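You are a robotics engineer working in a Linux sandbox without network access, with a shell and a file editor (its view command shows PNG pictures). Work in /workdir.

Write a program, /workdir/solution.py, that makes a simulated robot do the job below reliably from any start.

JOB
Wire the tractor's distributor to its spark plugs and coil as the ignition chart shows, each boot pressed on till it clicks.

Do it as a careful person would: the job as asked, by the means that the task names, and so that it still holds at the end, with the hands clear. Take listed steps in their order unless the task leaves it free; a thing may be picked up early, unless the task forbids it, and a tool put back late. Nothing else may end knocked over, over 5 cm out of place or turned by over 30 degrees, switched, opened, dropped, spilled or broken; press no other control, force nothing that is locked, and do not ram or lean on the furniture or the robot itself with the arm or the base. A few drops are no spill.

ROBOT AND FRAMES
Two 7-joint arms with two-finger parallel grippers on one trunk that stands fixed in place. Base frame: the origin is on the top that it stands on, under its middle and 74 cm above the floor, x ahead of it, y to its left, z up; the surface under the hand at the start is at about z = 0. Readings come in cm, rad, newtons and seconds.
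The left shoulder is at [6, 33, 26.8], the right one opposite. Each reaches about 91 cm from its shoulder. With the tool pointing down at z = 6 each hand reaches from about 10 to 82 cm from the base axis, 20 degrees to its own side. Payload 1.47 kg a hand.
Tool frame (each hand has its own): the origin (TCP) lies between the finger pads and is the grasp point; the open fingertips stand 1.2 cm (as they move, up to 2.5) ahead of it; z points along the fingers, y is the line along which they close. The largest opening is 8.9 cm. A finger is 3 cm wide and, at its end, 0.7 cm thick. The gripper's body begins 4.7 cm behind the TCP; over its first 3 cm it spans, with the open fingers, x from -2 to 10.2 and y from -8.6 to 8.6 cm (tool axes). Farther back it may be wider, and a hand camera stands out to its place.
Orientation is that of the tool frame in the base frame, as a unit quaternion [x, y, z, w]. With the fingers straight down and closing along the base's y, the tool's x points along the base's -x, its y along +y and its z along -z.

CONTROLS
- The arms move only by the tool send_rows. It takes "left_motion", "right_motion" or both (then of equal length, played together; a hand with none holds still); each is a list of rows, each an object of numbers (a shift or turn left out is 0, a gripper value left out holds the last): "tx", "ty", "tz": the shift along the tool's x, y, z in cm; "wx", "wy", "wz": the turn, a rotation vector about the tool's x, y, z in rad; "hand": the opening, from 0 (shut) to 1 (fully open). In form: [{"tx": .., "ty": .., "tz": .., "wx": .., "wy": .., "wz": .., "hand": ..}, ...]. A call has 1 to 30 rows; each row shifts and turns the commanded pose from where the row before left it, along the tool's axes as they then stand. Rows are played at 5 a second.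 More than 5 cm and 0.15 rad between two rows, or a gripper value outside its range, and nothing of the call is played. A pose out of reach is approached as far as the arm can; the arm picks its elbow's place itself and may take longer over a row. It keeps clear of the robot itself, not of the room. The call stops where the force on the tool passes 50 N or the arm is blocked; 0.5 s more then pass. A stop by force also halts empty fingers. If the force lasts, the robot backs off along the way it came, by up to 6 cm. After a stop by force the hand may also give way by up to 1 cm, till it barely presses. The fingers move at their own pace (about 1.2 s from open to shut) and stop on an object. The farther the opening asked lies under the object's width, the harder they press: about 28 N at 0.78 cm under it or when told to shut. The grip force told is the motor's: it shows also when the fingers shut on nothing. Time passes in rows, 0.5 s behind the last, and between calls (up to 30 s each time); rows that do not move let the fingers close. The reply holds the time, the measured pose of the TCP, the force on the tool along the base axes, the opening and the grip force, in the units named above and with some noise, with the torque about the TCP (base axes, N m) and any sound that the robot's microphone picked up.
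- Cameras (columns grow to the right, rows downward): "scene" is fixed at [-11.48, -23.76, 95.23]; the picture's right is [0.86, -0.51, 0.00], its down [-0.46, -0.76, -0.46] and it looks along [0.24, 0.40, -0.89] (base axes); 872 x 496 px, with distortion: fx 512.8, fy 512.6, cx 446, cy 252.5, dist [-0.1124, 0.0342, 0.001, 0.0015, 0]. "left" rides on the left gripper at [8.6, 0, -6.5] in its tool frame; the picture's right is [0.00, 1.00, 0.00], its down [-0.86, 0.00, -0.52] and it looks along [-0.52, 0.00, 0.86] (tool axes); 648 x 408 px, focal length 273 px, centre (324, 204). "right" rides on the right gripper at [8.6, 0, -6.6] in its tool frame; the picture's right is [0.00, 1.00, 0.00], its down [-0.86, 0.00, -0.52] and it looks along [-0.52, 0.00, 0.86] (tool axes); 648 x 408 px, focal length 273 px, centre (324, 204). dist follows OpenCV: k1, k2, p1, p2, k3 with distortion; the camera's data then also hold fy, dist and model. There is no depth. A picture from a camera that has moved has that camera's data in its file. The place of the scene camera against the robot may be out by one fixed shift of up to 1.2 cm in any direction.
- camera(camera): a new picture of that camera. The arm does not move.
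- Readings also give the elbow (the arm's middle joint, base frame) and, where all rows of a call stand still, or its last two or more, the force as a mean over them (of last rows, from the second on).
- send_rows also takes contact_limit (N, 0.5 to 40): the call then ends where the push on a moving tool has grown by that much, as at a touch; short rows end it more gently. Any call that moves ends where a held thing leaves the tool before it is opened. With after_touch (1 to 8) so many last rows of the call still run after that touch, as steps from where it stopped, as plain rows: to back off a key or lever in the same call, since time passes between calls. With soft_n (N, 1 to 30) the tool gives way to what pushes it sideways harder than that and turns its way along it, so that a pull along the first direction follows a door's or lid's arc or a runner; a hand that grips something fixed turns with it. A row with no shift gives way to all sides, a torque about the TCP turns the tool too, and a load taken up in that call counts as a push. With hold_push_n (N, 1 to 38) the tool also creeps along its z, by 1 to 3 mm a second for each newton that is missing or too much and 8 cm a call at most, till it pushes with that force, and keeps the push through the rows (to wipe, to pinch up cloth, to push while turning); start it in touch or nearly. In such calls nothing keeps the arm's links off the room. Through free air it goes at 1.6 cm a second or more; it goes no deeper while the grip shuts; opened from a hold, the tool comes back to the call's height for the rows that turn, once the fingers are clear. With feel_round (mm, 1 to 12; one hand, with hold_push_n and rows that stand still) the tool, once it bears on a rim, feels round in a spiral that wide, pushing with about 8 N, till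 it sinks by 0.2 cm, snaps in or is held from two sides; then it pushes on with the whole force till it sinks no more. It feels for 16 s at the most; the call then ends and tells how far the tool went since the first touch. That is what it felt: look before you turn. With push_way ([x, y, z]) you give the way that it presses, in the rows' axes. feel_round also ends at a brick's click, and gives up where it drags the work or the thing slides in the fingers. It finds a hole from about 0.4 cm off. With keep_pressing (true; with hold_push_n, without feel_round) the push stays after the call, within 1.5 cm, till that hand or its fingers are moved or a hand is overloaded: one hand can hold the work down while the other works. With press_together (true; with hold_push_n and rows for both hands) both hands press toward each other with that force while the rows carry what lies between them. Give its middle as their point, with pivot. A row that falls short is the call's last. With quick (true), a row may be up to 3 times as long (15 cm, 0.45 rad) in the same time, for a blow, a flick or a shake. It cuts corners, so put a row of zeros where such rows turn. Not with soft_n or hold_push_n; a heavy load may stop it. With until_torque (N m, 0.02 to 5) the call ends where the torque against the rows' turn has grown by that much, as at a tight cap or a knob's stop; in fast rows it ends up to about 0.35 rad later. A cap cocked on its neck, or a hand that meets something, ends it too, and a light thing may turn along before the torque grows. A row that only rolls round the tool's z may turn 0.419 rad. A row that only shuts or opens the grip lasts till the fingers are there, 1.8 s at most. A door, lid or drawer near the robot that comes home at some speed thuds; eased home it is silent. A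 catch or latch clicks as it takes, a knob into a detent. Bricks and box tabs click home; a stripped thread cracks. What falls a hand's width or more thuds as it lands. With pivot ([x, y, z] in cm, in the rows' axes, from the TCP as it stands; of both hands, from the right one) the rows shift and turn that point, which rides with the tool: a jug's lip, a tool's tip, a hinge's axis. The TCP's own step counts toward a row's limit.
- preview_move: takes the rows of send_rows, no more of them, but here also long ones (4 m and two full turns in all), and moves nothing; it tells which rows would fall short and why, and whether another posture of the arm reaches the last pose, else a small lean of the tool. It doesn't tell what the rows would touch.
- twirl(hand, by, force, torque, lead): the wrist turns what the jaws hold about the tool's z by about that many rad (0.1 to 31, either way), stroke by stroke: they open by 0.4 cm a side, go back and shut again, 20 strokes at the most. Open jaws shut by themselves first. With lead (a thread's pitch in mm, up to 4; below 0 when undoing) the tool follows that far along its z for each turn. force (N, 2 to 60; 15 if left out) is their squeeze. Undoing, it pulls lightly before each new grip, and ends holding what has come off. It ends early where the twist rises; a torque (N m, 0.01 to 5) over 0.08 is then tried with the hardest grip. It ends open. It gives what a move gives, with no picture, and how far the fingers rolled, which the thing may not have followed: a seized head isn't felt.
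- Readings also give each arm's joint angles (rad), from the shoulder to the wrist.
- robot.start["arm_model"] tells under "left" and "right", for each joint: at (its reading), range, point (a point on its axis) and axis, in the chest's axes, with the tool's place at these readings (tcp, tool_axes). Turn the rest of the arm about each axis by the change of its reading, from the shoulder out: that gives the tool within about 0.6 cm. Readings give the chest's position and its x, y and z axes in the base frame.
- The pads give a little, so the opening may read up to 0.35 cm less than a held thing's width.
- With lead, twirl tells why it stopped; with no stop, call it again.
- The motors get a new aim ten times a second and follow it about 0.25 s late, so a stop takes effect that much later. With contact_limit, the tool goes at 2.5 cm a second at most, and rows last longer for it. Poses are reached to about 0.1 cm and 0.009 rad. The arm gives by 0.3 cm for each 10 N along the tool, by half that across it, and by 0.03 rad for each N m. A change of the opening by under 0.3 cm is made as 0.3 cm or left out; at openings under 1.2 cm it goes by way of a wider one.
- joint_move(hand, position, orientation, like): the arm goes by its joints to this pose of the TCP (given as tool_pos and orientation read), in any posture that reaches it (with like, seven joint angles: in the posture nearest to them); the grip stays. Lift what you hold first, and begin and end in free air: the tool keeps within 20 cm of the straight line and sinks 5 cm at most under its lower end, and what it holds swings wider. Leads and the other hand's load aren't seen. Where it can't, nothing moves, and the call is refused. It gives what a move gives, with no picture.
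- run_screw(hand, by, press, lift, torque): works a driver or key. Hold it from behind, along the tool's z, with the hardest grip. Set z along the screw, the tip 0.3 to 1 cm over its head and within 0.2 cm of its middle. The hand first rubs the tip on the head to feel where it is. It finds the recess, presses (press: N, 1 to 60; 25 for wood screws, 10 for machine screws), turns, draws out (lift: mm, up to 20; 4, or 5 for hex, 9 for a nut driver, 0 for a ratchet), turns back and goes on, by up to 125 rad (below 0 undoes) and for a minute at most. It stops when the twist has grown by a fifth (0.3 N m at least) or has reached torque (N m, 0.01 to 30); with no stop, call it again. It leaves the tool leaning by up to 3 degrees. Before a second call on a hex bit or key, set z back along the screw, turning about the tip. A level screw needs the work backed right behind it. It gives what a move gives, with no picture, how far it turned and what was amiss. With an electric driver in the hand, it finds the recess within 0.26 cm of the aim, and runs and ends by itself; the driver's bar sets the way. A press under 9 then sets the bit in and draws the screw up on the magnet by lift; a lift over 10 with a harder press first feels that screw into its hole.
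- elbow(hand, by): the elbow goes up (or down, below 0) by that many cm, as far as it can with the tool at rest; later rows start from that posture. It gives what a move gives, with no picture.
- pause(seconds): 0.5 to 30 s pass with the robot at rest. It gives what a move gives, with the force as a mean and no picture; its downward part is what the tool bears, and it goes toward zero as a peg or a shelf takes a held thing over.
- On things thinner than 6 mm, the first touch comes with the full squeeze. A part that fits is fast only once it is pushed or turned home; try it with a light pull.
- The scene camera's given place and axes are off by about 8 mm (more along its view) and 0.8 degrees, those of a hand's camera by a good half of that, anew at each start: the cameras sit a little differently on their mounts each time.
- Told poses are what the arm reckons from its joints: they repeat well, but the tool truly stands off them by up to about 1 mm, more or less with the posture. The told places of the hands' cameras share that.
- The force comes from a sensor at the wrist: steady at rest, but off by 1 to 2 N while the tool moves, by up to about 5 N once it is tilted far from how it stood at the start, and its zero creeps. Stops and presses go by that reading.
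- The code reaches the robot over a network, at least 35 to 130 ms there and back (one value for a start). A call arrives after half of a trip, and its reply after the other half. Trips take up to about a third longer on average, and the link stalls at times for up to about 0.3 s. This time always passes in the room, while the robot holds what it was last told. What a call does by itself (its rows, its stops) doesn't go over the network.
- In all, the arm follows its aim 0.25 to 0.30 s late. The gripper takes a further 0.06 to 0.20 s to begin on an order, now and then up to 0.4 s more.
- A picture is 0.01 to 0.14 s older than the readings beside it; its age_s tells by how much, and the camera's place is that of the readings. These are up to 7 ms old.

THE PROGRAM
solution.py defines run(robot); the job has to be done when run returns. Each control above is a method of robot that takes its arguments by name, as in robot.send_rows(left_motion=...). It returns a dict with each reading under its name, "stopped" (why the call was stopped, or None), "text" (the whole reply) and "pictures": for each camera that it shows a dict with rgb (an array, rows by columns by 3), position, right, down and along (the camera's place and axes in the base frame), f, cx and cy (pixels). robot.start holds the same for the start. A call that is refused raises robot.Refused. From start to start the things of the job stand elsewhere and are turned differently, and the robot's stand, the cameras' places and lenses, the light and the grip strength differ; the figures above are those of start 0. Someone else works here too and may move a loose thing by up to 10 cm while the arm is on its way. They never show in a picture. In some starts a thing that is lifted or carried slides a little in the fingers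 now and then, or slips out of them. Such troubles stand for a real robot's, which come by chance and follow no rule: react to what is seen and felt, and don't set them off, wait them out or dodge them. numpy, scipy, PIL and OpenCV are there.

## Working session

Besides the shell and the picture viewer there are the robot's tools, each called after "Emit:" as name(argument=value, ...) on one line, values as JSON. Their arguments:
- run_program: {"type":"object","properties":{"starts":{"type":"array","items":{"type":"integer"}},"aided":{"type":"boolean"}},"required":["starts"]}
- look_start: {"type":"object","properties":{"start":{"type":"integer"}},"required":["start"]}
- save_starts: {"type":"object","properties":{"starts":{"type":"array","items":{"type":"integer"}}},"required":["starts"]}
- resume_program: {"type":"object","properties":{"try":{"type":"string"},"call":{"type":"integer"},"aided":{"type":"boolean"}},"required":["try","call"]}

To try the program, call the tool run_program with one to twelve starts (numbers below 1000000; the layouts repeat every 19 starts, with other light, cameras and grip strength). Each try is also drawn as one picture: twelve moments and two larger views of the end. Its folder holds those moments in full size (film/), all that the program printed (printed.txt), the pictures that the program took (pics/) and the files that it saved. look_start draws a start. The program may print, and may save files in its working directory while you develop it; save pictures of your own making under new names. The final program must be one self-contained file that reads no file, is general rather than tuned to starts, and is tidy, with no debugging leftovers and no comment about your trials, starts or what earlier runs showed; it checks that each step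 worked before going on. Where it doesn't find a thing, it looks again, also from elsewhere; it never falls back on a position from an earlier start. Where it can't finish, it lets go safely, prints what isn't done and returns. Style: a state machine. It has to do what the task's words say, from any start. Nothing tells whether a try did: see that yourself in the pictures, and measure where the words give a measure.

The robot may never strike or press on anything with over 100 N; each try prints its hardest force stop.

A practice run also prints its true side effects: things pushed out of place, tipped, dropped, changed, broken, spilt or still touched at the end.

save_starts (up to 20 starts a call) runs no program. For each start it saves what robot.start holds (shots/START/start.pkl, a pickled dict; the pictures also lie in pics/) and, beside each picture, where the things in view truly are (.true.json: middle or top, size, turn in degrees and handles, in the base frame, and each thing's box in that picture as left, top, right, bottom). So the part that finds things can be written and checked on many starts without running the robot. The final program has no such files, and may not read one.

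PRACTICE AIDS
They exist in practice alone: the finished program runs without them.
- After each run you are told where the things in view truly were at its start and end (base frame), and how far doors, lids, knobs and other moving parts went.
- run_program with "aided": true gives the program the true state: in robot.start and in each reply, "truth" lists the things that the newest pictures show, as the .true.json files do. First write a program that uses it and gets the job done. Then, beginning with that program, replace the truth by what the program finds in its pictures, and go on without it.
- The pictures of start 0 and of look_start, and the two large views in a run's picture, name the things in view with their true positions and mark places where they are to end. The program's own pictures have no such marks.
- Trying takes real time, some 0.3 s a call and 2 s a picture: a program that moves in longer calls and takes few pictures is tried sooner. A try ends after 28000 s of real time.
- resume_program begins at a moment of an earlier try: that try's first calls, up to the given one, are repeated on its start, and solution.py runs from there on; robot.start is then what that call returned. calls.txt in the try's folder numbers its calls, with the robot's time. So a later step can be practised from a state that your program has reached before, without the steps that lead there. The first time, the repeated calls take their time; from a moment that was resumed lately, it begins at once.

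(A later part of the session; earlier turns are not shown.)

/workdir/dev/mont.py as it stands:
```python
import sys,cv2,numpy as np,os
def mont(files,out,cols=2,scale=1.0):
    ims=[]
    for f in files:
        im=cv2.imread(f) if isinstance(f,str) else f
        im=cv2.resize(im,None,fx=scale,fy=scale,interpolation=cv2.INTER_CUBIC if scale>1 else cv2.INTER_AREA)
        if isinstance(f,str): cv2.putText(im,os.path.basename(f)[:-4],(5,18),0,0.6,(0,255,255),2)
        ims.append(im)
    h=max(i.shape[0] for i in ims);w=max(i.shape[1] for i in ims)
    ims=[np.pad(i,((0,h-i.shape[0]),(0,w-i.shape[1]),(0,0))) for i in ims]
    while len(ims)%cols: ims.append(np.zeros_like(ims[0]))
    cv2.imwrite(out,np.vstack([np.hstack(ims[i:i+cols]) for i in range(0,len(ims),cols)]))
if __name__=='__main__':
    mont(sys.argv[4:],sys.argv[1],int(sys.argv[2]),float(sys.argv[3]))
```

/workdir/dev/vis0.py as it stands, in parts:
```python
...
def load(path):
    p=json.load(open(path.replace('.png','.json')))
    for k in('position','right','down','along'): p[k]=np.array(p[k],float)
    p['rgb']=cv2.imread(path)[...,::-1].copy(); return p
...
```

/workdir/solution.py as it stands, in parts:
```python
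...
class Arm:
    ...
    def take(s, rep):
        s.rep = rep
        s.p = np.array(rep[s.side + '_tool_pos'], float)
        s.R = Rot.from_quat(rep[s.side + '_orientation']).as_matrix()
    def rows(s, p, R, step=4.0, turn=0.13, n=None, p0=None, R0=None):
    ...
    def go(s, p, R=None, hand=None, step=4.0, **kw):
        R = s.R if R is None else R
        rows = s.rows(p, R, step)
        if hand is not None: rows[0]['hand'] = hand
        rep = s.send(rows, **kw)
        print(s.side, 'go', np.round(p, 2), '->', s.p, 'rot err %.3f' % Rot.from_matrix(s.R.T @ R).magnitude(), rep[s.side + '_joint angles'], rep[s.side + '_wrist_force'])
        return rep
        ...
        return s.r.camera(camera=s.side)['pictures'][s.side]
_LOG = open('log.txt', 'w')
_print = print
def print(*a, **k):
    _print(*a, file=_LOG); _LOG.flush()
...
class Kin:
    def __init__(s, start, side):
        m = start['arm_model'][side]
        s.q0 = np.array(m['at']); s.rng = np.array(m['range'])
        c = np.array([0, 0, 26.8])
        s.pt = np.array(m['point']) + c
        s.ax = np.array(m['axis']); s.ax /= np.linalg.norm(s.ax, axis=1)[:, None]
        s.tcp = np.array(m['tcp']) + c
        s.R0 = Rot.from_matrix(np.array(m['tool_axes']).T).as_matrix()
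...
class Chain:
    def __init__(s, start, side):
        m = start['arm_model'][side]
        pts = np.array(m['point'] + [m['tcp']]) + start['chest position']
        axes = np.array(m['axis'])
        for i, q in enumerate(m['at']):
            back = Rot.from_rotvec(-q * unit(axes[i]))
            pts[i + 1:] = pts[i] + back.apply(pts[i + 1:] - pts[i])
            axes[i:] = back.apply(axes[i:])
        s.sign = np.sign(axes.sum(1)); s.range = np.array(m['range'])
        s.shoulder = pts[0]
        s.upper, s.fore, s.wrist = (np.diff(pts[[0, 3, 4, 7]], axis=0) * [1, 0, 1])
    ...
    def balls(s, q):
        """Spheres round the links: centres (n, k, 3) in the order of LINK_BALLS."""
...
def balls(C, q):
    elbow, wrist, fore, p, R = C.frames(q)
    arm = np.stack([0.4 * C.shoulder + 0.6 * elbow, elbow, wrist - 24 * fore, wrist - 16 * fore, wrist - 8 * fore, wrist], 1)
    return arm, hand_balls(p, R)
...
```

View /workdir/v/a.png

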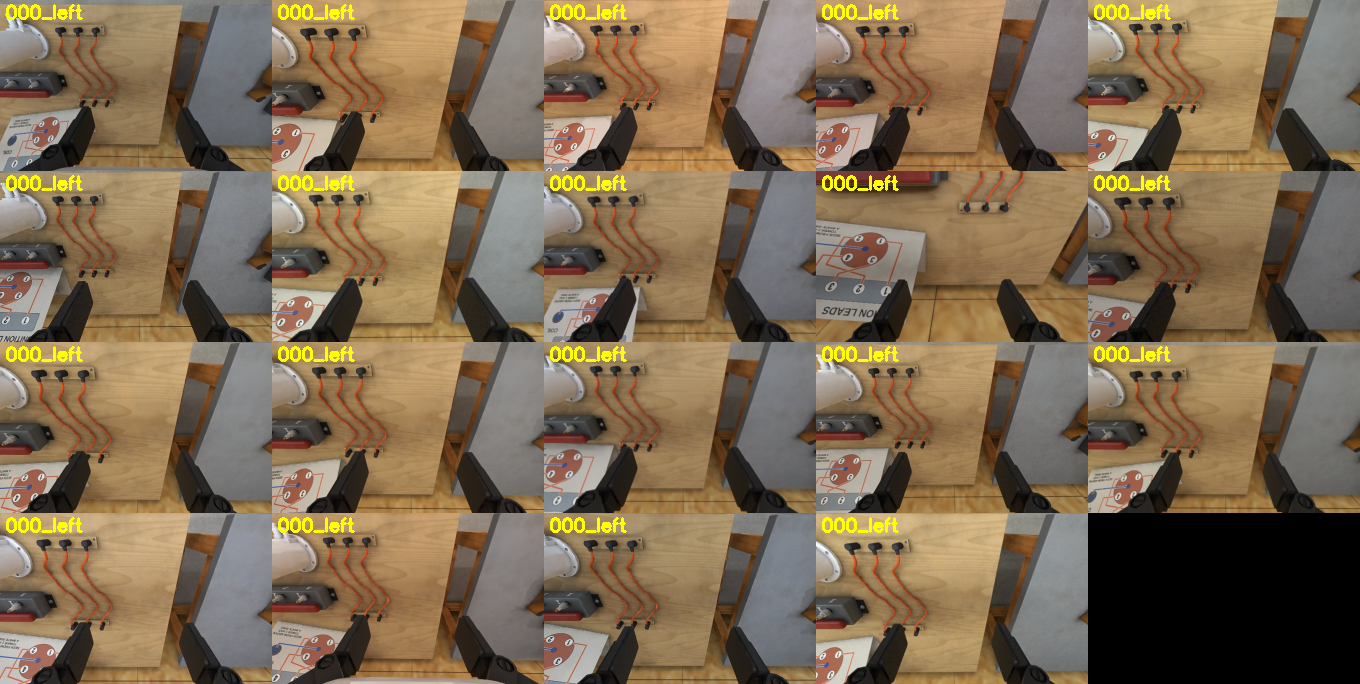

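```bash
mkdir -p /workdir/src; cd /workdir/src
cat > a_head.py <<'E'
"""Wires the distributor to its spark plugs and coil.

Lengths are in cm and angles in degrees (joint angles in rad); poses are 4 x 4 matrices in the base frame.
A boot's frame has its origin in the mouth, z along the body and x along the outlet that the cable leaves by.
"""
import itertools
import math
from dataclasses import dataclass

import cv2
import numpy as np
from numpy.linalg import inv, norm
from scipy import ndimage
from scipy.optimize import least_squares, linear_sum_assignment
from scipy.spatial.transform import Rotation


class Trouble(Exception):
    """A step did not work; the message says why."""


# ---------------------------------------------------------------- geometry

def unit(v):
    return v / norm(v, axis=-1, keepdims=True)


def wrap(degrees):
    return (degrees + 180) % 360 - 180


def bearing(v):
    return math.degrees(math.atan2(v[1], v[0]))


def rot(axis, rad):
    """Rotation matrices about x, y or z, for one angle or an array of them."""
    k = 'xyz'.index(axis)
    i, j = (k + 1) % 3, (k + 2) % 3
    R = np.zeros(np.shape(rad) + (3, 3))
    R[..., k, k] = 1
    R[..., i, i] = R[..., j, j] = np.cos(rad)
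    R[..., j, i], R[..., i, j] = np.sin(rad), -np.sin(rad)
    return R


def pose(place=(0, 0, 0), axes=np.eye(3)):
    T = np.eye(4)
    T[:3, :3], T[:3, 3] = axes, place
    return T


def turn(axis, degrees):
    return pose(axes=rot(axis, math.radians(degrees)))


def nudge(six):
    """The pose given by a shift and a rotation vector."""
    return pose(six[:3], Rotation.from_rotvec(six[3:]).as_matrix())


def six_of(T):
    return np.r_[T[:3, 3], Rotation.from_matrix(T[:3, :3]).as_rotvec()]


def raised(T, height):
    return pose((0, 0, height)) @ T


def pointing_down(place, heading, tilt):
    """Tool pose whose camera looks along heading; a tilt below 0 lowers the camera."""
    return pose(place) @ turn('z', heading) @ turn('y', 180 + tilt)


def apply(T, points):
    return np.asarray(points) @ T[:3, :3].T + T[:3, 3]


def between(A, B, step, degrees):
    """Evenly spaced poses from A (left out) to B."""
    w = six_of(inv(A) @ B)
    n = max(1, math.ceil(norm(w[:3]) / step - 0.01), math.ceil(math.degrees(norm(w[3:])) / degrees))
    return [A @ nudge(w * i / n) for i in range(1, n + 1)]


def segment_gap(points, a, b):
    along = np.clip((points - a) @ (b - a) / ((b - a) @ (b - a)), 0, 1)
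    return norm(points - a - along[..., None] * (b - a), axis=-1)


E
cat > b_arm.py <<'E'
# ---------------------------------------------------------------- the arms and the room round them

# Spheres that cover an arm: the joint each rides on, its centre in that joint's frame, its radius.
BALLS = np.array([
    [0, 0, -1.5, -7, 5], [0, 0, -1.5, 0, 5.2], [1, 0, 8, 0, 5], [1, 0, 7.5, 7, 5], [1, 0, 0, 16, 4.8],
    [3, 0, 1, 0, 5], [3, 0, -6, 0, 5], [4, 0, 0, -25, 4.6], [4, 0, 0, -17, 4.3],
    [4, 0, -5, -8, 4], [4, 0, -6, 0, 4], [4, 0, 1, 0, 4.3],
    [6, 0, 0, -25, 4.5], [6, 0, 0, -18.5, 4.2], [6, 0, 2.5, -11.5, 3.8], [6, 0, -2.5, -11.5, 3.8],
    [6, 0, 4.2, -5, 2.3], [6, 0, -4.2, -5, 2.3], [6, -3.6, 0, -9.5, 2.2], [6, 0, 0, -0.5, 2.8],
    [6, 9.3, 0, -6.5, 2.2], [6, 6, 0, -10.5, 1.5]])
RADII = BALLS[:, 4]
SHOULDER, LIMB, FOREPART, GRIPPER = slice(0, 5), slice(5, None), slice(9, None), slice(12, None)
COLUMN_RADIUS, COLUMN_TOP = 4.6, 17
MAST_RADIUS, MAST_FOOT = 1.8, np.array([[-10, -2.3, 0], [7, 2.3, 10.2]])
ROAMING = np.array([[-25, -75, -5], [62, 85, 72]])
BLOCKED = 1000


class Chain:
    """Forward and inverse kinematics of one arm, from the robot's own model."""

    def __init__(self, start, side):
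        model = start['arm_model'][side]
        points = np.array(model['point'] + [model['tcp']]) + start['chest position']
        axes = np.array(model['axis'])
        for i, q in enumerate(model['at']):
            back = Rotation.from_rotvec(-q * unit(axes[i]))
            points[i + 1:] = points[i] + back.apply(points[i + 1:] - points[i])
            axes[i:] = back.apply(axes[i:])
        self.sign, self.range, self.shoulder = np.sign(axes.sum(1)), np.array(model['range']), points[0]
        self.upper, self.fore, self.wrist = np.diff(points[[0, 3, 4, 7]], axis=0) * [1, 0, 1]

    def frames(self, q):
        """For rows of joint angles: the tool's places, the tool's axes and the centres of BALLS."""
        t = np.atleast_2d(q) * self.sign + [0, 0, 0, 0, 0, 0, np.pi]
        R, origin, centres = np.eye(3), self.shoulder, []
        links = {3: self.upper, 4: self.fore, 6: self.wrist}
        for joint, axis in enumerate('zyzyzyz'):
            origin = origin + R @ links.get(joint, np.zeros(3))
            R = R @ rot(axis, t[:, joint])
            own = BALLS[BALLS[:, 0] == joint, 1:4] * [1, self.sign[0], 1]
            centres.append(origin[..., None, :] + own @ R.transpose(0, 2, 1))
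        return origin, R, np.concatenate(centres, 1)

    def tool(self, q):
        places, axes, _ = self.frames(q)
        return pose(places[0], axes[0])

    def postures(self, T):
        """All joint angles that give the tool pose T, one for each degree of the last joint."""
        t7 = np.tile(np.radians(np.arange(-179.5, 180)), 2)
        side = np.repeat([1, -1], 360)
        R6 = T[:3, :3] @ rot('z', np.pi - t7)
        reach = T[:3, 3] - R6 @ self.wrist - self.shoulder
        a, b = norm(self.upper), norm(self.fore)
        offset = math.atan2(self.upper[0], self.upper[2]) - math.atan2(self.fore[0], self.fore[2])
        with np.errstate(invalid='ignore', divide='ignore'):
            t4 = np.arccos(((reach ** 2).sum(1) - a * a - b * b) / (2 * a * b)) + offset
            bent = self.upper + rot('y', t4) @ self.fore
            lean, reach = np.arctan2(bent[:, 0], bent[:, 2]), unit(reach)
            along = (R6[:, :, 1] * reach).sum(1)
            across = R6[:, :, 1] - along[:, None] * reach
            k = -along / np.tan(t4 - lean) / norm(across, axis=1)
            elbow = k[:, None] * unit(across) + (side * np.sqrt(1 - k * k))[:, None] * np.cross(reach, unit(across))
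        ok = np.isfinite(elbow).all(1)
        R3 = np.stack([elbow, np.cross(reach, elbow), reach], 2)[ok] @ rot('y', -lean[ok])
        R56 = (R3 @ rot('y', t4[ok])).transpose(0, 2, 1) @ R6[ok]
        t = np.c_[np.arctan2(R3[:, 1, 2], R3[:, 0, 2]), np.arccos(np.clip(R3[:, 2, 2], -1, 1)),
                  np.arctan2(R3[:, 2, 1], -R3[:, 2, 0]), t4[ok], np.arctan2(-R56[:, 0, 1], R56[:, 1, 1]),
                  np.arctan2(-R56[:, 2, 0], R56[:, 2, 2]), t7[ok]]
        t = np.r_[t, t * [1, -1, 1, 1, 1, 1, 1] + [np.pi, 0, np.pi, 0, 0, 0, 0]]
        q = (t * self.sign + np.pi) % (2 * np.pi) - np.pi
        q[:, 3] %= 2 * np.pi
        return q[((q > self.range[:, 0] + 0.05) & (q < self.range[:, 1] - 0.05)).all(1)]


def post_gap(points, axis, radius, top):
    beside = np.maximum(norm(points[..., :2] - axis[:2], axis=-1) - radius, 0)
    return np.hypot(beside, np.maximum(points[..., 2] - top, 0))


def box_gap(points, box):
    return norm(np.maximum(np.maximum(box[0] - points, points - box[1]), 0), axis=-1)


def ball_gap(centres, radii, others, other_radii):
    return (norm(centres[:, :, None] - others[:, None], axis=3) - radii[:, None] - other_radii).min((1, 2))


@dataclass
class Chart:
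    """The standing chart, as a tent: its frame lies on the middle of the ridge, with x along it."""
    frame: np.ndarray
    half_width: float
    slope: float

    def gap(self, points):
        along, across, up = np.moveaxis(apply(inv(self.frame), points), -1, 0)
        face = np.abs(across) * math.sin(self.slope) + up * math.cos(self.slope)
        return np.hypot(np.maximum(np.abs(along) - self.half_width, 0), np.maximum(np.maximum(face, up), 0))


class Room:
    """What the arms have to keep clear of; in transit the grippers stay above floor."""

    def __init__(self):
        self.hands, self.chart, self.floor = [], None, 29.0

    def chart_gap(self, centres, radii):
        return (self.chart.gap(centres) - radii).min(-1) if self.chart else np.full(centres.shape[:-2], 50.0)

    def stand_gap(self, centres, radii):
        gaps = [post_gap(centres, np.zeros(2), MAST_RADIUS, np.inf), box_gap(centres, MAST_FOOT)]
        gaps += [post_gap(centres, hand.chain.shoulder, COLUMN_RADIUS + 1.5, COLUMN_TOP) for hand in self.hands]
        return (np.min(gaps, 0) - radii).min(-1)

    def gap(self, hand, centres):
        """The least clearance of an arm, for each set of centres of its BALLS."""
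        limb = centres[:, LIMB]
        gaps = [self.stand_gap(limb, RADII[LIMB]), self.chart_gap(limb, RADII[LIMB]),
                (centres[:, 4:12, 2] - RADII[4:12]).min(1) - 15,
                (centres[:, GRIPPER, 2] - RADII[GRIPPER]).min(1) + 2.5,
                ball_gap(centres[:, FOREPART], RADII[FOREPART], centres[:, SHOULDER], RADII[SHOULDER]) - 1.5]
        gaps += [ball_gap(limb, RADII[LIMB], other.balls, RADII) - 1.5 for other in self.hands if other is not hand]
        return np.min(gaps, 0)

    def transit_gap(self, hand, q):
        centres = hand.chain.frames(q)[2]
        gripper = centres[:, GRIPPER]
        inside = np.minimum(gripper - ROAMING[0], ROAMING[1] - gripper).min((1, 2))
        above = (gripper[..., 2] - RADII[GRIPPER]).min(1) - self.floor
        return np.min([self.gap(hand, centres), self.chart_gap(centres, RADII) - 2, inside, above], 0)

    def postures(self, hand, T):
        """The postures that reach T clear of everything, and how awkward each is."""
        q = hand.chain.postures(T)
        if not len(q):
            return q, np.zeros(0)
        centres = hand.chain.frames(q)[2]
        gap = self.gap(hand, centres)
        slack = np.minimum(q - hand.chain.range[:, 0], hand.chain.range[:, 1] - q)
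        cost = (20 * (np.maximum(0.25 - slack, 0) ** 2).sum(1) + 0.2 * np.maximum(3.5 - gap, 0) ** 2
                + ((57 - centres[:, 5, 2]) / 20) ** 2 + 16 * np.maximum(0.25 - np.abs(q[:, 5]), 0) ** 2)
        return q[gap > 0.3], cost[gap > 0.3]

    def thread(self, hand, poses, pull=0.1):
        """The smoothest run of postures through the poses, and its cost; pull ties the first to the present one."""
        layers, links = [], []
        for T in poses:
            q, own = self.postures(hand, T)
            if not len(q):
                return None, np.inf
            if layers:
                step = np.abs(q[:, None] - layers[-1])
                cost = (step ** 2).sum(2) + BLOCKED * (step.max(2) > 1) + total
                links.append(cost.argmin(1))
                total = cost.min(1) + own
            else:
                total = own + pull * ((q - hand.q) ** 2).sum(1)
            layers.append(q)
        if total.min() > BLOCKED:
            return None, np.inf
        picks = [total.argmin()]
        for link in reversed(links):
            picks.insert(0, link[picks[0]])
        return np.array([q[i] for q, i in zip(layers, picks)]), total.min()

    def route(self, hand, goal):
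        """Postures that lead from the present one to goal by free straight moves of the joints."""
        start = hand.q
        need = min(0.5, self.transit_gap(hand, [start, goal]).min() - 0.2)

        def free(a, b):
            return self.transit_gap(hand, np.linspace(a, b, 3 + int(np.abs(b - a).max() / 0.06))).min() >= need

        way = [start, goal]
        if not free(start, goal):
            chance, trees = np.random.default_rng(0), ([[start]], [[goal]])
            for k in range(3000):
                aim = start + (goal - start) * chance.uniform() + chance.normal(0, min(0.3 + k / 500, 1.5), 7)
                aim = np.clip(aim, hand.chain.range[:, 0] + 0.1, hand.chain.range[:, 1] - 0.2)
                branch = min(trees[k % 2], key=lambda b: norm(b[-1] - aim))
                aim = branch[-1] + (aim - branch[-1]) * min(1, 0.8 / norm(aim - branch[-1]))
                if free(branch[-1], aim):
                    trees[k % 2].append(branch + [aim])
                    other = min(trees[1 - k % 2], key=lambda b: norm(b[-1] - aim))
                    if free(aim, other[-1]):
                        way = (branch + [aim] + other[::-1])[::-1 if k % 2 else 1]
                        break
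            else:
                raise Trouble(f'no free way for the {hand.side} arm')
        stops = [0]
        while stops[-1] < len(way) - 1:
            i = stops[-1]
            stops.append(next(j for j in range(len(way) - 1, i, -1) if j == i + 1 or free(way[i], way[j])))
        return [way[i] for i in stops[1:]]


E
cat > c_hand.py <<'E'
# ---------------------------------------------------------------- moving a hand

REST = {'left': (-2.8, -0.3, 1.45, 2.1, 0.2, 1.3, 0), 'right': (-0.5, -0.3, 0, 2.0, 0, 1.4, 0)}


class Hand:
    """One arm with its gripper and camera. Rows start from aim, the pose last commanded."""

    def __init__(self, robot, side, room):
        self.robot, self.side, self.room = robot, side, room
        self.chain = Chain(robot.start, side)
        self.sounds, self.views, self.correction = [], [], np.eye(4)
        self.read(robot.start)
        self.aim = self.tool
        self.mount = inv(self.tool) @ View(self, robot.start['pictures'][side]).told

    def read(self, reply):
        mine = {key[len(self.side) + 1:]: value for key, value in reply.items() if key.startswith(self.side + '_')}
        self.tool = pose(mine['tool_pos'], Rotation.from_quat(mine['orientation']).as_matrix())
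        self.q, self.force, self.width = np.array(mine['joint angles']), np.array(mine['wrist_force']), mine['width']
        self.balls = self.chain.frames(self.q)[2]
        self.stopped = reply['stopped']
        if self.stopped:
            self.aim = self.tool
        if reply.get('heard'):
            self.sounds.append(reply['heard'])

    def look(self):
        return View(self, self.robot.camera(camera=self.side)['pictures'][self.side])

    def send(self, rows, **options):
        self.read(self.robot.send_rows(**{self.side + '_motion': rows}, **options))

    def grip(self, opening):
        self.send([{'hand': opening}])

    def move(self, goal, step=2.0, **options):
        """Goes straight to goal; tells whether it got there without a stop."""
        poses = between(self.aim, goal, step, 7)
        for i in range(0, len(poses), 30):
            rows = []
            for T in poses[i:i + 30]:
                rows.append(dict(zip(('tx', 'ty', 'tz', 'wx', 'wy', 'wz'), six_of(inv(self.aim) @ T).tolist())))
                self.aim = T
            self.send(rows, **options)
            if self.stopped:
                return False
        return True

    def move_freely(self, goal, step=2.0):
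        """Goes straight to goal through free air, and takes out what the commanded pose has drifted by."""
        for _ in range(2):
            arrived = self.move(goal, step)
            miss = six_of(inv(goal) @ self.tool)
            if not arrived or norm(miss[:3]) > 1.2 or norm(miss[3:]) > 0.15:
                self.aim = self.tool
                raise Trouble(f'the {self.side} hand did not get where it was sent')
            if norm(miss[:3]) < 0.15:
                break
            self.aim = self.tool

    def hop(self, q):
        """Goes to the posture q by a straight move of the joints, in parts where the tool would stray."""
        places = self.chain.frames(np.linspace(self.q, q, 21))[0]
        stray = segment_gap(places, places[0], places[-1] + 1e-6).max()
        if stray > 12 or places[:, 2].min() < min(places[0, 2], places[-1, 2]) - 3:
            self.hop((self.q + q) / 2)
            return self.hop(q)
        goal = self.chain.tool(q)
        for _ in range(3):
            try:
                reply = self.robot.joint_move(hand=self.side, position=goal[:3, 3].tolist(), like=list(map(float, q)),
                                              orientation=Rotation.from_matrix(goal[:3, :3]).as_quat().tolist())
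            except self.robot.Refused:
                continue
            self.aim = goal
            self.read(reply)
            if self.stopped:
                raise Trouble(f'the {self.side} arm was stopped on its way')
            return
        if np.abs(q - self.q).max() > 1:
            raise Trouble(f'a move of the {self.side} arm was refused')
        self.move_freely(goal)

    def travel(self, q):
        for stop in self.room.route(self, np.array(q)):
            self.hop(stop)

    def follow(self, postures):
        """Passes through the postures, in as few hops as keep close to them."""
        places = self.chain.frames(postures)[0]
        i = 0
        while i < len(postures):
            for j in range(len(postures) - 1, i - 1, -1):
                line = np.linspace(self.q, postures[j], 30)
                off_place = norm(self.chain.frames(line)[0][:, None] - places[i:j + 1], axis=2).min(0).max()
                off_posture = np.abs(line[:, None] - postures[i:j + 1]).max(2).min(0).max()
                if off_place < 1.2 and off_posture < 0.15 and self.room.gap(self, self.chain.frames(line)[2]).min() > 0:
                    break
            self.hop(postures[j])
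            i = j + 1

    def visit(self, poses):
        """Travels to the handiest of the poses and returns its index, or None if none can be reached."""
        ways = [self.room.thread(self, [T]) for T in poses]
        best = min(range(len(poses)), key=lambda i: ways[i][1], default=None)
        if best is None or ways[best][0] is None:
            return None
        self.travel(ways[best][0][0])
        return best

    def rise(self):
        """Goes straight up until the gripper is above the floor of transits."""
        lack = self.room.floor + 1 - (self.balls[0, GRIPPER, 2] - RADII[GRIPPER]).min()
        if lack > 0.7:
            goal = raised(self.tool, lack)
            postures, _ = self.room.thread(self, between(self.tool, goal, 5, 20), pull=3)
            if postures is None or np.abs(postures[0] - self.q).max() > 1 or self.tool[2, 3] < 6:
                self.move_freely(goal)
            else:
                self.follow(postures)

    def rest(self):
        if np.abs(self.q - REST[self.side]).max() > 0.3:
            self.rise()
            self.travel(REST[self.side])


E
cat > d_view.py <<'E'
# ---------------------------------------------------------------- pictures

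class View:
    """A picture from a hand's camera. Its pose follows the latest calibration of that camera."""

    def __init__(self, hand, picture):
        self.hand, self.rgb, self.f = hand, np.ascontiguousarray(picture['rgb']), picture['f']
        self.centre = np.array([picture['cx'], picture['cy']])
        axes = np.stack([picture['right'], picture['down'], picture['along']], 1)
        self.told = pose(picture['position'], Rotation.from_matrix(axes).as_matrix())

    @property
    def pose(self):
        return self.told @ self.hand.correction

    def project(self, points):
        local = apply(inv(self.pose), points)
        return self.centre + self.f * local[..., :2] / np.maximum(local[..., 2:], 0.1)

    def sights(self, pixels):
        """Directions to the pixels, in the camera's own axes."""
        flat = (np.reshape(pixels, (-1, 2)) - self.centre) / self.f
        return unit(np.c_[flat, np.ones(len(flat))])

    def rays(self, pixels):
        return self.pose[:3, 3], self.sights(pixels) @ self.pose[:3, :3].T


E
cd /workdir
cat > dev/hook.py <<'E'
_LOG = open('log.txt', 'w')
np.set_printoptions(precision=2, suppress=True, linewidth=200)
def log(*a): print(*a, file=_LOG); _LOG.flush()
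E
cat > dev/s1.py <<'E'
STATIONS = [((20, 62, 36), 270, 0), ((24, 50, 36), 230, 15), ((24, 38, 37), 180, 10), ((26, 28, 37), 135, -10), ((24, 16, 36), 90, 15), ((22, 4, 37), 90, -10), ((26, -8, 36), 130, 10), ((26, -16, 37), 180, 0)]
CLOSE = [((22, 20, 24), 180, 0), ((20, 14, 22), 160, 20), ((14, 12, 22), 140, -20), ((14, 12, 22), 100, -15), ((20, 16, 22), 90, 15)]
def run(robot):
    room = Room()
    room.hands = left, right = Hand(robot, 'left', room), Hand(robot, 'right', room)
    pickle.dump(robot.start.get('truth'), open('truth.pkl', 'wb'))
    for h in room.hands: h.rise()
    for h, o, s in ((right, left, -1), (left, right, 1)):
        o.rest()
        for p, psi, tilt in STATIONS:
            t0 = robot.pause(seconds=0.5)['time'] if False else 0
            if h.visit([pointing_down(np.array(p) * [1, s, 1], psi * s, tilt)]) is None: log('skip', p); continue
            h.look(); log(h.side, p, h.q)
        room.floor = 16
        for p, psi, tilt in CLOSE:
            if h.visit([pointing_down(p, psi, tilt)]) is None: log('skip', p); continue
            h.look(); log(h.side, p, h.q)
        room.floor = 29
        h.rise()
import pickle
E
cat > dev/mk.sh <<'E'
cd /workdir; cat src/*.py > solution.py; if [ -n "$1" ]; then cat dev/hook.py dev/$1.py >> solution.py; fi
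E
sh dev/mk.sh s1
cat > dev/fake.py <<'E'
import pickle,sys,time,numpy as np
src=open('/workdir/solution.py').read().replace("_LOG = open('log.txt', 'w')","import sys; _LOG=sys.stdout")
exec(src)
class Fake:
    class Refused(Exception): pass
    def __init__(s,n=2):
        s.start=pickle.load(open(f'/workdir/shots/{n}/start.pkl','rb')); s.rep=dict(s.start); s.ch={k:Chain(s.start,k) for k in('left','right')}; s.t=0; s.n=0
    def put(s,side,q):
        T=s.ch[side].tool(q); s.t+=np.abs(q-np.array(s.rep[side+'_joint angles'])).max()/0.4; s.n+=1
        s.rep[side+'_joint angles']=q; s.rep[side+'_tool_pos']=T[:3,3]; s.rep[side+'_orientation']=Rotation.from_matrix(T[:3,:3]).as_quat(); return s.rep
    def joint_move(s,hand,position,orientation,like): return s.put(hand,np.array(like))
    def send_rows(s,**k):
        side='left' if 'left_motion' in k else 'right'; q=np.array(s.rep[side+'_joint angles']); T=s.ch[side].tool(q)
        for r in k[side+'_motion']:
            T=T@nudge(np.array([r.get(a,0) for a in('tx','ty','tz','wx','wy','wz')])); Q=s.ch[side].postures(T); q=Q[norm(Q-q,axis=1).argmin()]
        return s.put(side,q)
    def camera(s,camera): return s.start
E
cd /tmp && time python3 -c "
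exec(open('/workdir/dev/fake.py').read())
f=Fake(9); run(f); print(f.t,f.n)"
```

```text
right (20, 62, 36) [-0.66 -0.56 -0.33  2.14 -0.17  1.53  0.64]
right (24, 50, 36) [-0.55 -1.02 -0.08  2.48 -0.14  1.43  0.27]
right (24, 38, 37) [-0.25 -1.13 -0.04  2.45  0.01  1.65 -0.27]
right (26, 28, 37) [ 0.18 -0.77  0.09  2.24 -0.03  1.82 -0.55]
right (24, 16, 36) [ 0.53 -0.92  0.01  2.42  0.23  1.51 -1.04]
right (22, 4, 37) [ 0.6  -0.39  0.41  1.96  0.05  1.69 -0.6 ]
right (26, -8, 36) [ 0.55 -0.25  0.51  1.93  0.09  1.25  0.17]
right (26, -16, 37) [ 0.8   0.22  0.46  1.39 -0.1   1.56  1.25]
right (22, 20, 24) [ 0.89  0.3   0.45  1.66 -0.14  1.22  1.37]
right (20, 14, 22) [ 0.99  0.14  0.47  1.93 -0.43  1.21  1.98]
right (14, 12, 22) [ 0.9  -0.13  0.35  2.25  0.46  0.93  1.68]
right (14, 12, 22) [ 0.81 -0.22  0.53  2.34  0.31  0.77  2.54]
right (20, 16, 22) [ 1.58  0.36 -0.31  1.58  0.03  1.46  2.84]
left (20, 62, 36) [-2.   -0.68  0.58  2.13  0.35  1.6   0.06]
left (24, 50, 36) [-1.05 -1.04  0.17  2.48  0.17  1.43 -0.08]
left (24, 38, 37) [-0.47 -1.13  0.04  2.45  0.12  1.66 -0.43]
left (26, 28, 37) [ 0.06 -0.78  0.16  2.24  0.01  1.82 -0.62]
left (24, 16, 36) [ 0.47 -0.92  0.04  2.42  0.26  1.52 -1.07]
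left (22, 4, 37) [ 0.54 -0.4   0.45  1.96  0.07  1.69 -0.62]
left (26, -8, 36) [ 0.48 -0.26  0.57  1.93  0.11  1.26  0.15]
left (26, -16, 37) [ 0.8   0.22  0.46  1.39 -0.1   1.56  1.25]
left (22, 20, 24) [ 0.74 -1.01 -0.04  2.75 -0.04  1.4   0.72]
left (20, 14, 22) [ 1.18 -1.19 -0.02  2.95 -0.3   1.15  0.92]
left (14, 12, 22) [ 1.34 -0.59 -0.23  2.56  0.03  1.48  0.46]
left (14, 12, 22) [ 1.44 -0.65 -0.16  2.59 -0.12  1.45 -0.04]
left (20, 16, 22) [ 0.86 -1.19 -0.14  2.92  0.05  1.22 -0.79]
63.97171280939042 34
real	0m1.444s
user	0m0.992s
sys	0m0.277s
```

Emit:
run_program(starts=[24,27,36,31,26,29,32,33,35,39], aided=true)

```text
start 24: the program ran to its end; ended at 61 s after 58 calls; force stops 0; side effects: none; picture: runs/023_start24/film.png
truly, at the start (base frame, cm): orange ignition lead middle [17.5, 59.0, 1.5]; orange lead boot middle [2.0, 59.0, 2.7], turned 0.0 degrees; orange lead boot middle [33.0, 59.0, 2.7], turned 180.0 degrees; orange ignition lead middle [17.5, 53.0, 1.5]; orange lead boot middle [2.0, 53.0, 2.7], turned 0.0 degrees; orange lead boot middle [33.0, 53.0, 2.7], turned 180.0 degrees; orange ignition lead middle [17.5, 47.0, 1.5]; orange lead boot middle [2.0, 47.0, 2.7], turned 0.0 degrees; orange lead boot middle [33.0, 47.0, 2.7], turned 180.0 degrees; orange ignition lead middle [17.5, -10.0, 1.5]; orange lead boot middle [2.0, -10.0, 2.7], turned 0.0 degrees; orange lead boot middle [33.0, -10.0, 2.7], turned -180.0 degrees; blue ignition lead middle [17.5, -16.0, 1.5]; blue lead boot middle [2.0, -16.0, 2.7], turned 0.0 degrees; blue lead boot middle [33.0, -16.0, 2.7], turned -180.0 degrees; ignition chart middle [39.9, 16.2, 13.3], turned -93.0 degrees
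truly, at the end (base frame, cm): orange ignition lead middle [17.5, 59.0, 1.5]; orange lead boot middle [33.0, 59.0, 2.7], turned 180.0 degrees; orange ignition lead middle [17.5, 53.0, 1.5]; orange lead boot middle [33.0, 53.0, 2.7], turned 180.0 degrees; orange ignition lead middle [17.5, 47.0, 1.5]; orange lead boot middle [33.0, 47.0, 2.7], turned 180.0 degrees; orange ignition lead middle [17.5, -10.0, 1.5]; orange lead boot middle [2.0, -10.0, 2.7], turned 0.0 degrees; orange lead boot middle [33.0, -10.0, 2.7], turned -180.0 degrees; blue ignition lead middle [17.5, -16.0, 1.5]; blue lead boot middle [2.0, -16.0, 2.7], turned 0.0 degrees; blue lead boot middle [33.0, -16.0, 2.7], turned -180.0 degrees; ignition chart middle [39.9, 16.2, 13.3], turned -93.0 degrees

start 27: the program ran to its end; ended at 61 s after 59 calls; force stops 0; side effects: none; picture: runs/023_start27/film.png
truly, at the start (base frame, cm): orange ignition lead middle [17.5, 59.0, 1.5]; orange lead boot middle [2.0, 59.0, 2.7], turned 0.0 degrees; orange lead boot middle [33.0, 59.0, 2.7], turned 180.0 degrees; orange ignition lead middle [17.5, 53.0, 1.5]; orange lead boot middle [2.0, 53.0, 2.7], turned 0.0 degrees; orange lead boot middle [33.0, 53.0, 2.7], turned 180.0 degrees; orange ignition lead middle [17.5, 47.0, 1.5]; orange lead boot middle [2.0, 47.0, 2.7], turned 0.0 degrees; orange lead boot middle [33.0, 47.0, 2.7], turned 180.0 degrees; orange ignition lead middle [17.5, -10.0, 1.5]; orange lead boot middle [2.0, -10.0, 2.7], turned 0.0 degrees; orange lead boot middle [33.0, -10.0, 2.7], turned -180.0 degrees; blue ignition lead middle [17.5, -16.0, 1.5]; blue lead boot middle [2.0, -16.0, 2.7], turned 0.0 degrees; blue lead boot middle [33.0, -16.0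, 2.7], turned -180.0 degrees; ignition chart middle [49.2, 10.0, 13.3], turned -97.0 degrees
truly, at the end (base frame, cm): orange ignition lead middle [17.5, 59.0, 1.5]; orange lead boot middle [33.0, 59.0, 2.7], turned 180.0 degrees; orange ignition lead middle [17.5, 53.0, 1.5]; orange lead boot middle [33.0, 53.0, 2.7], turned 180.0 degrees; orange ignition lead middle [17.5, 47.0, 1.5]; orange lead boot middle [33.0, 47.0, 2.7], turned 180.0 degrees; orange ignition lead middle [17.5, -10.0, 1.5]; orange lead boot middle [2.0, -10.0, 2.7], turned 0.0 degrees; orange lead boot middle [33.0, -10.0, 2.7], turned -180.0 degrees; blue ignition lead middle [17.5, -16.0, 1.5]; blue lead boot middle [2.0, -16.0, 2.7], turned 0.0 degrees; blue lead boot middle [33.0, -16.0, 2.7], turned -180.0 degrees; ignition chart middle [49.2, 10.0, 13.3], turned -97.0 degrees

start 36: the program ran to its end; ended at 58 s after 59 calls; force stops 0; side effects: none; picture: runs/023_start36/film.png
truly, at the start (base frame, cm): orange ignition lead middle [17.5, 59.0, 1.5]; orange lead boot middle [2.0, 59.0, 2.7], turned 0.0 degrees; orange lead boot middle [33.0, 59.0, 2.7], turned 180.0 degrees; orange ignition lead middle [17.5, 53.0, 1.5]; orange lead boot middle [2.0, 53.0, 2.7], turned 0.0 degrees; orange lead boot middle [33.0, 53.0, 2.7], turned 180.0 degrees; orange ignition lead middle [17.5, 47.0, 1.5]; orange lead boot middle [2.0, 47.0, 2.7], turned 0.0 degrees; orange lead boot middle [33.0, 47.0, 2.7], turned 180.0 degrees; orange ignition lead middle [17.5, -10.0, 1.5]; orange lead boot middle [2.0, -10.0, 2.7], turned 0.0 degrees; orange lead boot middle [33.0, -10.0, 2.7], turned -180.0 degrees; blue ignition lead middle [17.5, -16.0, 1.5];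 blue lead boot middle [2.0, -16.0, 2.7], turned 0.0 degrees; blue lead boot middle [33.0, -16.0, 2.7], turned -180.0 degrees; ignition chart middle [45.6, 15.6, 13.3], turned -106.0 degrees
truly, at the end (base frame, cm): orange ignition lead middle [17.5, 59.0, 1.5]; orange lead boot middle [2.0, 59.0, 2.7], turned 0.0 degrees; orange lead boot middle [33.0, 59.0, 2.7], turned 180.0 degrees; orange ignition lead middle [17.5, 53.0, 1.5]; orange lead boot middle [2.0, 53.0, 2.7], turned 0.0 degrees; orange ignition lead middle [17.5, 47.0, 1.5]; orange lead boot middle [2.0, 47.0, 2.7], turned 0.0 degrees; orange lead boot middle [33.0, 47.0, 2.7], turned 180.0 degrees; orange ignition lead middle [17.5, -10.0, 1.5]; orange lead boot middle [2.0, -10.0, 2.7], turned 0.0 degrees; orange lead boot middle [33.0, -10.0, 2.7], turned -180.0 degrees; blue ignition lead middle [17.5, -16.0, 1.5]; blue lead boot middle [2.0, -16.0, 2.7], turned 0.0 degrees; blue lead boot middle [33.0, -16.0, 2.7], turned -180.0 degrees; ignition chart middle [45.6, 15.6, 13.3], turned -106.0 degrees

start 31: the program ran to its end; ended at 57 s after 59 calls; force stops 0; side effects: none; picture: runs/023_start31/film.png
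truly, at the start (base frame, cm): orange ignition lead middle [17.5, 59.0, 1.5]; orange lead boot middle [2.0, 59.0, 2.7], turned 0.0 degrees; orange lead boot middle [33.0, 59.0, 2.7], turned 180.0 degrees; orange ignition lead middle [17.5, 53.0, 1.5]; orange lead boot middle [2.0, 53.0, 2.7], turned 0.0 degrees; orange lead boot middle [33.0, 53.0, 2.7], turned 180.0 degrees; orange ignition lead middle [17.5, 47.0, 1.5]; orange lead boot middle [2.0, 47.0, 2.7], turned 0.0 degrees; orange lead boot middle [33.0, 47.0, 2.7], turned 180.0 degrees; orange ignition lead middle [17.5, -10.0, 1.5]; orange lead boot middle [2.0, -10.0, 2.7], turned 0.0 degrees; orange lead boot middle [33.0, -10.0, 2.7], turned -180.0 degrees; blue ignition lead middle [17.5, -16.0, 1.5]; blue lead boot middle [2.0, -16.0, 2.7], turned 0.0 degrees; blue lead boot middle [33.0, -16.0, 2.7], turned -180.0 degrees; ignition chart middle [42.3, 20.2, 13.3], turned -93.0 degrees
truly, at the end (base frame, cm): orange ignition lead middle [17.5, 59.0, 1.5]; orange lead boot middle [33.0, 59.0, 2.7], turned 180.0 degrees; orange ignition lead middle [17.5, 53.0, 1.5]; orange lead boot middle [33.0, 53.0, 2.7], turned 180.0 degrees; orange ignition lead middle [17.5, 47.0, 1.5]; orange lead boot middle [33.0, 47.0, 2.7], turned 180.0 degrees; orange ignition lead middle [17.5, -10.0, 1.5]; orange lead boot middle [2.0, -10.0, 2.7], turned 0.0 degrees; orange lead boot middle [33.0, -10.0, 2.7], turned -180.0 degrees; blue ignition lead middle [17.5, -16.0, 1.5]; blue lead boot middle [2.0, -16.0, 2.7], turned 0.0 degrees; blue lead boot middle [33.0, -16.0, 2.7], turned -180.0 degrees; ignition chart middle [42.3, 20.2, 13.3], turned -93.0 degrees

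start 26: the program ran to its end; ended at 61 s after 59 calls; force stops 0; side effects: none; picture: runs/023_start26/film.png
truly, at the start (base frame, cm): orange ignition lead middle [17.5, 59.0, 1.5]; orange lead boot middle [2.0, 59.0, 2.7], turned 0.0 degrees; orange lead boot middle [33.0, 59.0, 2.7], turned 180.0 degrees; orange ignition lead middle [17.5, 53.0, 1.5]; orange lead boot middle [2.0, 53.0, 2.7], turned 0.0 degrees; orange lead boot middle [33.0, 53.0, 2.7], turned 180.0 degrees; orange ignition lead middle [17.5, 47.0, 1.5]; orange lead boot middle [2.0, 47.0, 2.7], turned 0.0 degrees; orange lead boot middle [33.0, 47.0, 2.7], turned 180.0 degrees; orange ignition lead middle [17.5, -10.0, 1.5]; orange lead boot middle [2.0, -10.0, 2.7], turned 0.0 degrees; orange lead boot middle [33.0, -10.0, 2.7], turned -180.0 degrees; blue ignition lead middle [17.5, -16.0, 1.5]; blue lead boot middle [2.0, -16.0, 2.7], turned 0.0 degrees; blue lead boot middle [33.0, -16.0, 2.7], turned -180.0 degrees; ignition chart middle [50.9, 32.2, 13.3], turned -88.0 degrees
truly, at the end (base frame, cm): orange ignition lead middle [17.5, 59.0, 1.5]; orange lead boot middle [2.0, 59.0, 2.7], turned 0.0 degrees; orange lead boot middle [33.0, 59.0, 2.7], turned 180.0 degrees; orange ignition lead middle [17.5, 53.0, 1.5]; orange lead boot middle [2.0, 53.0, 2.7], turned 0.0 degrees; orange lead boot middle [33.0, 53.0, 2.7], turned 180.0 degrees; orange ignition lead middle [17.5, 47.0, 1.5]; orange lead boot middle [2.0, 47.0, 2.7], turned 0.0 degrees; orange lead boot middle [33.0, 47.0, 2.7], turned 180.0 degrees; orange ignition lead middle [17.5, -10.0, 1.5]; orange lead boot middle [2.0, -10.0, 2.7], turned 0.0 degrees; orange lead boot middle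 [33.0, -10.0, 2.7], turned -180.0 degrees; blue ignition lead middle [17.5, -16.0, 1.5]; blue lead boot middle [2.0, -16.0, 2.7], turned 0.0 degrees; blue lead boot middle [33.0, -16.0, 2.7], turned -180.0 degrees; ignition chart middle [50.9, 32.2, 13.3], turned -88.0 degrees

start 29: the program ran to its end; ended at 57 s after 59 calls; force stops 0; side effects: none; picture: runs/023_start29/film.png
truly, at the start (base frame, cm): orange ignition lead middle [17.5, 59.0, 1.5]; orange lead boot middle [2.0, 59.0, 2.7], turned 0.0 degrees; orange lead boot middle [33.0, 59.0, 2.7], turned 180.0 degrees; orange ignition lead middle [17.5, 53.0, 1.5]; orange lead boot middle [2.0, 53.0, 2.7], turned 0.0 degrees; orange lead boot middle [33.0, 53.0, 2.7], turned 180.0 degrees; orange ignition lead middle [17.5, 47.0, 1.5]; orange lead boot middle [2.0, 47.0, 2.7], turned 0.0 degrees; orange lead boot middle [33.0, 47.0, 2.7], turned 180.0 degrees; orange ignition lead middle [17.5, -10.0, 1.5]; orange lead boot middle [33.0, -10.0, 2.7], turned -180.0 degrees; blue ignition lead middle [17.5, -16.0, 1.5]; blue lead boot middle [2.0, -16.0, 2.7], turned 0.0 degrees; blue lead boot middle [33.0, -16.0, 2.7], turned -180.0 degrees; ignition chart middle [48.6, 27.1, 13.3], turned -85.0 degrees
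truly, at the end (base frame, cm): orange ignition lead middle [17.5, 59.0, 1.5]; orange lead boot middle [2.0, 59.0, 2.7], turned 0.0 degrees; orange lead boot middle [33.0, 59.0, 2.7], turned 180.0 degrees; orange ignition lead middle [17.5, 53.0, 1.5]; orange lead boot middle [2.0, 53.0, 2.7], turned 0.0 degrees; orange lead boot middle [33.0, 53.0, 2.7], turned 180.0 degrees; orange ignition lead middle [17.5, 47.0, 1.5]; orange lead boot middle [2.0, 47.0, 2.7], turned 0.0 degrees; orange lead boot middle [33.0, 47.0, 2.7], turned 180.0 degrees; orange ignition lead middle [17.5, -10.0, 1.5]; orange lead boot middle [2.0, -10.0, 2.7], turned 0.0 degrees; orange lead boot middle [33.0, -10.0, 2.7], turned -180.0 degrees; blue ignition lead middle [17.5, -16.0, 1.5]; blue lead boot middle [2.0, -16.0, 2.7], turned 0.0 degrees; blue lead boot middle [33.0, -16.0, 2.7], turned -180.0 degrees; ignition chart middle [48.6, 27.1, 13.3], turned -85.0 degrees

start 32: the program ran to its end; ended at 57 s after 58 calls; force stops 0; side effects: none; picture: runs/023_start32/film.png
truly, at the start (base frame, cm): orange ignition lead middle [17.5, 59.0, 1.5]; orange lead boot middle [2.0, 59.0, 2.7], turned 0.0 degrees; orange lead boot middle [33.0, 59.0, 2.7], turned 180.0 degrees; orange ignition lead middle [17.5, 53.0, 1.5]; orange lead boot middle [2.0, 53.0, 2.7], turned 0.0 degrees; orange lead boot middle [33.0, 53.0, 2.7], turned 180.0 degrees; orange ignition lead middle [17.5, 47.0, 1.5]; orange lead boot middle [2.0, 47.0, 2.7], turned 0.0 degrees; orange lead boot middle [33.0, 47.0, 2.7], turned 180.0 degrees; orange ignition lead middle [17.5, -10.0, 1.5]; orange lead boot middle [2.0, -10.0, 2.7], turned 0.0 degrees; orange lead boot middle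 [33.0, -10.0, 2.7], turned -180.0 degrees; blue ignition lead middle [17.5, -16.0, 1.5]; blue lead boot middle [2.0, -16.0, 2.7], turned 0.0 degrees; blue lead boot middle [33.0, -16.0, 2.7], turned -180.0 degrees; ignition chart middle [47.5, 19.7, 13.3], turned -89.0 degrees
truly, at the end (base frame, cm): orange ignition lead middle [17.5, 59.0, 1.5]; orange lead boot middle [2.0, 59.0, 2.7], turned 0.0 degrees; orange ignition lead middle [17.5, 53.0, 1.5]; orange lead boot middle [2.0, 53.0, 2.7], turned 0.0 degrees; orange lead boot middle [33.0, 53.0, 2.7], turned 180.0 degrees; orange ignition lead middle [17.5, 47.0, 1.5]; orange lead boot middle [2.0, 47.0, 2.7], turned 0.0 degrees; orange lead boot middle [33.0, 47.0, 2.7], turned 180.0 degrees; orange ignition lead middle [17.5, -10.0, 1.5]; orange lead boot middle [2.0, -10.0, 2.7], turned 0.0 degrees; orange lead boot middle [33.0, -10.0, 2.7], turned -180.0 degrees; blue ignition lead middle [17.5, -16.0, 1.5]; blue lead boot middle [2.0, -16.0, 2.7], turned 0.0 degrees; blue lead boot middle [33.0, -16.0, 2.7], turned -180.0 degrees; ignition chart middle [47.5, 19.7, 13.3], turned -89.0 degrees

start 33: the program ran to its end; ended at 59 s after 58 calls; force stops 0; side effects: none; picture: runs/023_start33/film.png
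truly, at the start (base frame, cm): orange ignition lead middle [17.5, 59.0, 1.5]; orange lead boot middle [2.0, 59.0, 2.7], turned 0.0 degrees; orange lead boot middle [33.0, 59.0, 2.7], turned 180.0 degrees; orange ignition lead middle [17.5, 53.0, 1.5]; orange lead boot middle [2.0, 53.0, 2.7], turned 0.0 degrees; orange lead boot middle [33.0, 53.0, 2.7], turned 180.0 degrees; orange ignition lead middle [17.5, 47.0, 1.5]; orange lead boot middle [2.0, 47.0, 2.7], turned 0.0 degrees; orange lead boot middle [33.0, 47.0, 2.7], turned 180.0 degrees; orange ignition lead middle [17.5, -10.0, 1.5]; orange lead boot middle [33.0, -10.0, 2.7], turned -180.0 degrees; blue ignition lead middle [17.5, -16.0, 1.5]; blue lead boot middle [2.0, -16.0, 2.7], turned 0.0 degrees; blue lead boot middle [33.0, -16.0, 2.7], turned -180.0 degrees; ignition chart middle [52.9, 27.6, 13.3], turned -80.0 degrees
truly, at the end (base frame, cm): orange ignition lead middle [17.5, 59.0, 1.5]; orange lead boot middle [2.0, 59.0, 2.7], turned 0.0 degrees; orange lead boot middle [33.0, 59.0, 2.7], turned 180.0 degrees; orange ignition lead middle [17.5, 53.0, 1.5]; orange lead boot middle [2.0, 53.0, 2.7], turned 0.0 degrees; orange lead boot middle [33.0, 53.0, 2.7], turned 180.0 degrees; orange ignition lead middle [17.5, 47.0, 1.5]; orange lead boot middle [2.0, 47.0, 2.7], turned 0.0 degrees; orange lead boot middle [33.0, 47.0, 2.7], turned 180.0 degrees; orange ignition lead middle [17.5, -10.0, 1.5]; orange lead boot middle [2.0, -10.0, 2.7], turned 0.0 degrees; orange lead boot middle [33.0, -10.0, 2.7], turned -180.0 degrees; blue ignition lead middle [17.5, -16.0, 1.5]; blue lead boot middle [2.0, -16.0, 2.7], turned 0.0 degrees; blue lead boot middle [33.0, -16.0, 2.7], turned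 -180.0 degrees; ignition chart middle [52.9, 27.6, 13.3], turned -80.0 degrees

start 35: the program ran to its end; ended at 59 s after 58 calls; force stops 0; side effects: none; picture: runs/023_start35/film.png
truly, at the start (base frame, cm): orange ignition lead middle [17.5, 59.0, 1.5]; orange lead boot middle [2.0, 59.0, 2.7], turned 0.0 degrees; orange lead boot middle [33.0, 59.0, 2.7], turned 180.0 degrees; orange ignition lead middle [17.5, 53.0, 1.5]; orange lead boot middle [2.0, 53.0, 2.7], turned 0.0 degrees; orange lead boot middle [33.0, 53.0, 2.7], turned 180.0 degrees; orange ignition lead middle [17.5, 47.0, 1.5]; orange lead boot middle [2.0, 47.0, 2.7], turned 0.0 degrees; orange lead boot middle [33.0, 47.0, 2.7], turned 180.0 degrees; orange ignition lead middle [17.5, -10.0, 1.5]; orange lead boot middle [2.0, -10.0, 2.7], turned 0.0 degrees; orange lead boot middle [33.0, -10.0, 2.7], turned -180.0 degrees; blue ignition lead middle [17.5, -16.0, 1.5]; blue lead boot middle [2.0, -16.0, 2.7], turned 0.0 degrees; blue lead boot middle [33.0, -16.0, 2.7], turned -180.0 degrees; ignition chart middle [52.1, 25.0, 13.3], turned -103.0 degrees
truly, at the end (base frame, cm): orange ignition lead middle [17.5, 59.0, 1.5]; orange lead boot middle [2.0, 59.0, 2.7], turned 0.0 degrees; orange lead boot middle [33.0, 59.0, 2.7], turned 180.0 degrees; orange ignition lead middle [17.5, 53.0, 1.5]; orange lead boot middle [2.0, 53.0, 2.7], turned 0.0 degrees; orange lead boot middle [33.0, 53.0, 2.7], turned 180.0 degrees; orange ignition lead middle [17.5, 47.0, 1.5]; orange lead boot middle [2.0, 47.0, 2.7], turned 0.0 degrees; orange lead boot middle [33.0, 47.0, 2.7], turned 180.0 degrees; orange ignition lead middle [17.5, -10.0, 1.5]; orange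 lead boot middle [2.0, -10.0, 2.7], turned 0.0 degrees; orange lead boot middle [33.0, -10.0, 2.7], turned -180.0 degrees; blue ignition lead middle [17.5, -16.0, 1.5]; blue lead boot middle [2.0, -16.0, 2.7], turned 0.0 degrees; blue lead boot middle [33.0, -16.0, 2.7], turned -180.0 degrees; ignition chart middle [52.1, 25.0, 13.3], turned -103.0 degrees

start 39: the program ran to its end; ended at 61 s after 59 calls; force stops 0; side effects: none; picture: runs/023_start39/film.png
truly, at the start (base frame, cm): orange ignition lead middle [17.5, 59.0, 1.5]; orange lead boot middle [2.0, 59.0, 2.7], turned 0.0 degrees; orange lead boot middle [33.0, 59.0, 2.7], turned 180.0 degrees; orange ignition lead middle [17.5, 53.0, 1.5]; orange lead boot middle [2.0, 53.0, 2.7], turned 0.0 degrees; orange lead boot middle [33.0, 53.0, 2.7], turned 180.0 degrees; orange ignition lead middle [17.5, 47.0, 1.5]; orange lead boot middle [2.0, 47.0, 2.7], turned 0.0 degrees; orange lead boot middle [33.0, 47.0, 2.7], turned 180.0 degrees; orange ignition lead middle [17.5, -10.0, 1.5]; orange lead boot middle [2.0, -10.0, 2.7], turned 0.0 degrees; orange lead boot middle [33.0, -10.0, 2.7], turned -180.0 degrees; blue ignition lead middle [17.5, -16.0, 1.5]; blue lead boot middle [2.0, -16.0, 2.7], turned 0.0 degrees; blue lead boot middle [33.0, -16.0, 2.7], turned -180.0 degrees; ignition chart middle [44.5, 20.2, 13.3], turned -96.0 degrees
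truly, at the end (base frame, cm): orange ignition lead middle [17.5, 59.0, 1.5]; orange lead boot middle [2.0, 59.0, 2.7], turned 0.0 degrees; orange ignition lead middle [17.5, 53.0, 1.5]; orange lead boot middle [2.0, 53.0, 2.7], turned 0.0 degrees; orange ignition lead middle [17.5, 47.0, 1.5]; orange lead boot middle [2.0, 47.0, 2.7], turned 0.0 degrees; orange lead boot middle [33.0, 47.0, 2.7], turned 180.0 degrees; orange ignition lead middle [17.5, -10.0, 1.5]; orange lead boot middle [2.0, -10.0, 2.7], turned 0.0 degrees; orange lead boot middle [33.0, -10.0, 2.7], turned -180.0 degrees; blue ignition lead middle [17.5, -16.0, 1.5]; blue lead boot middle [2.0, -16.0, 2.7], turned 0.0 degrees; blue lead boot middle [33.0, -16.0, 2.7], turned -180.0 degrees; ignition chart middle [44.5, 20.2, 13.3], turned -96.0 degrees
```

```bash
cd /workdir; ls runs/023_start24/pics/*.png | wc -l; python3 dev/mont.py v/a.png 4 0.6 $(ls runs/023_start24/pics/*right.png | tail -n +2)  $(ls runs/023_start24/pics/*left.png | tail -n +2 | head -7)
```

```text
29
```

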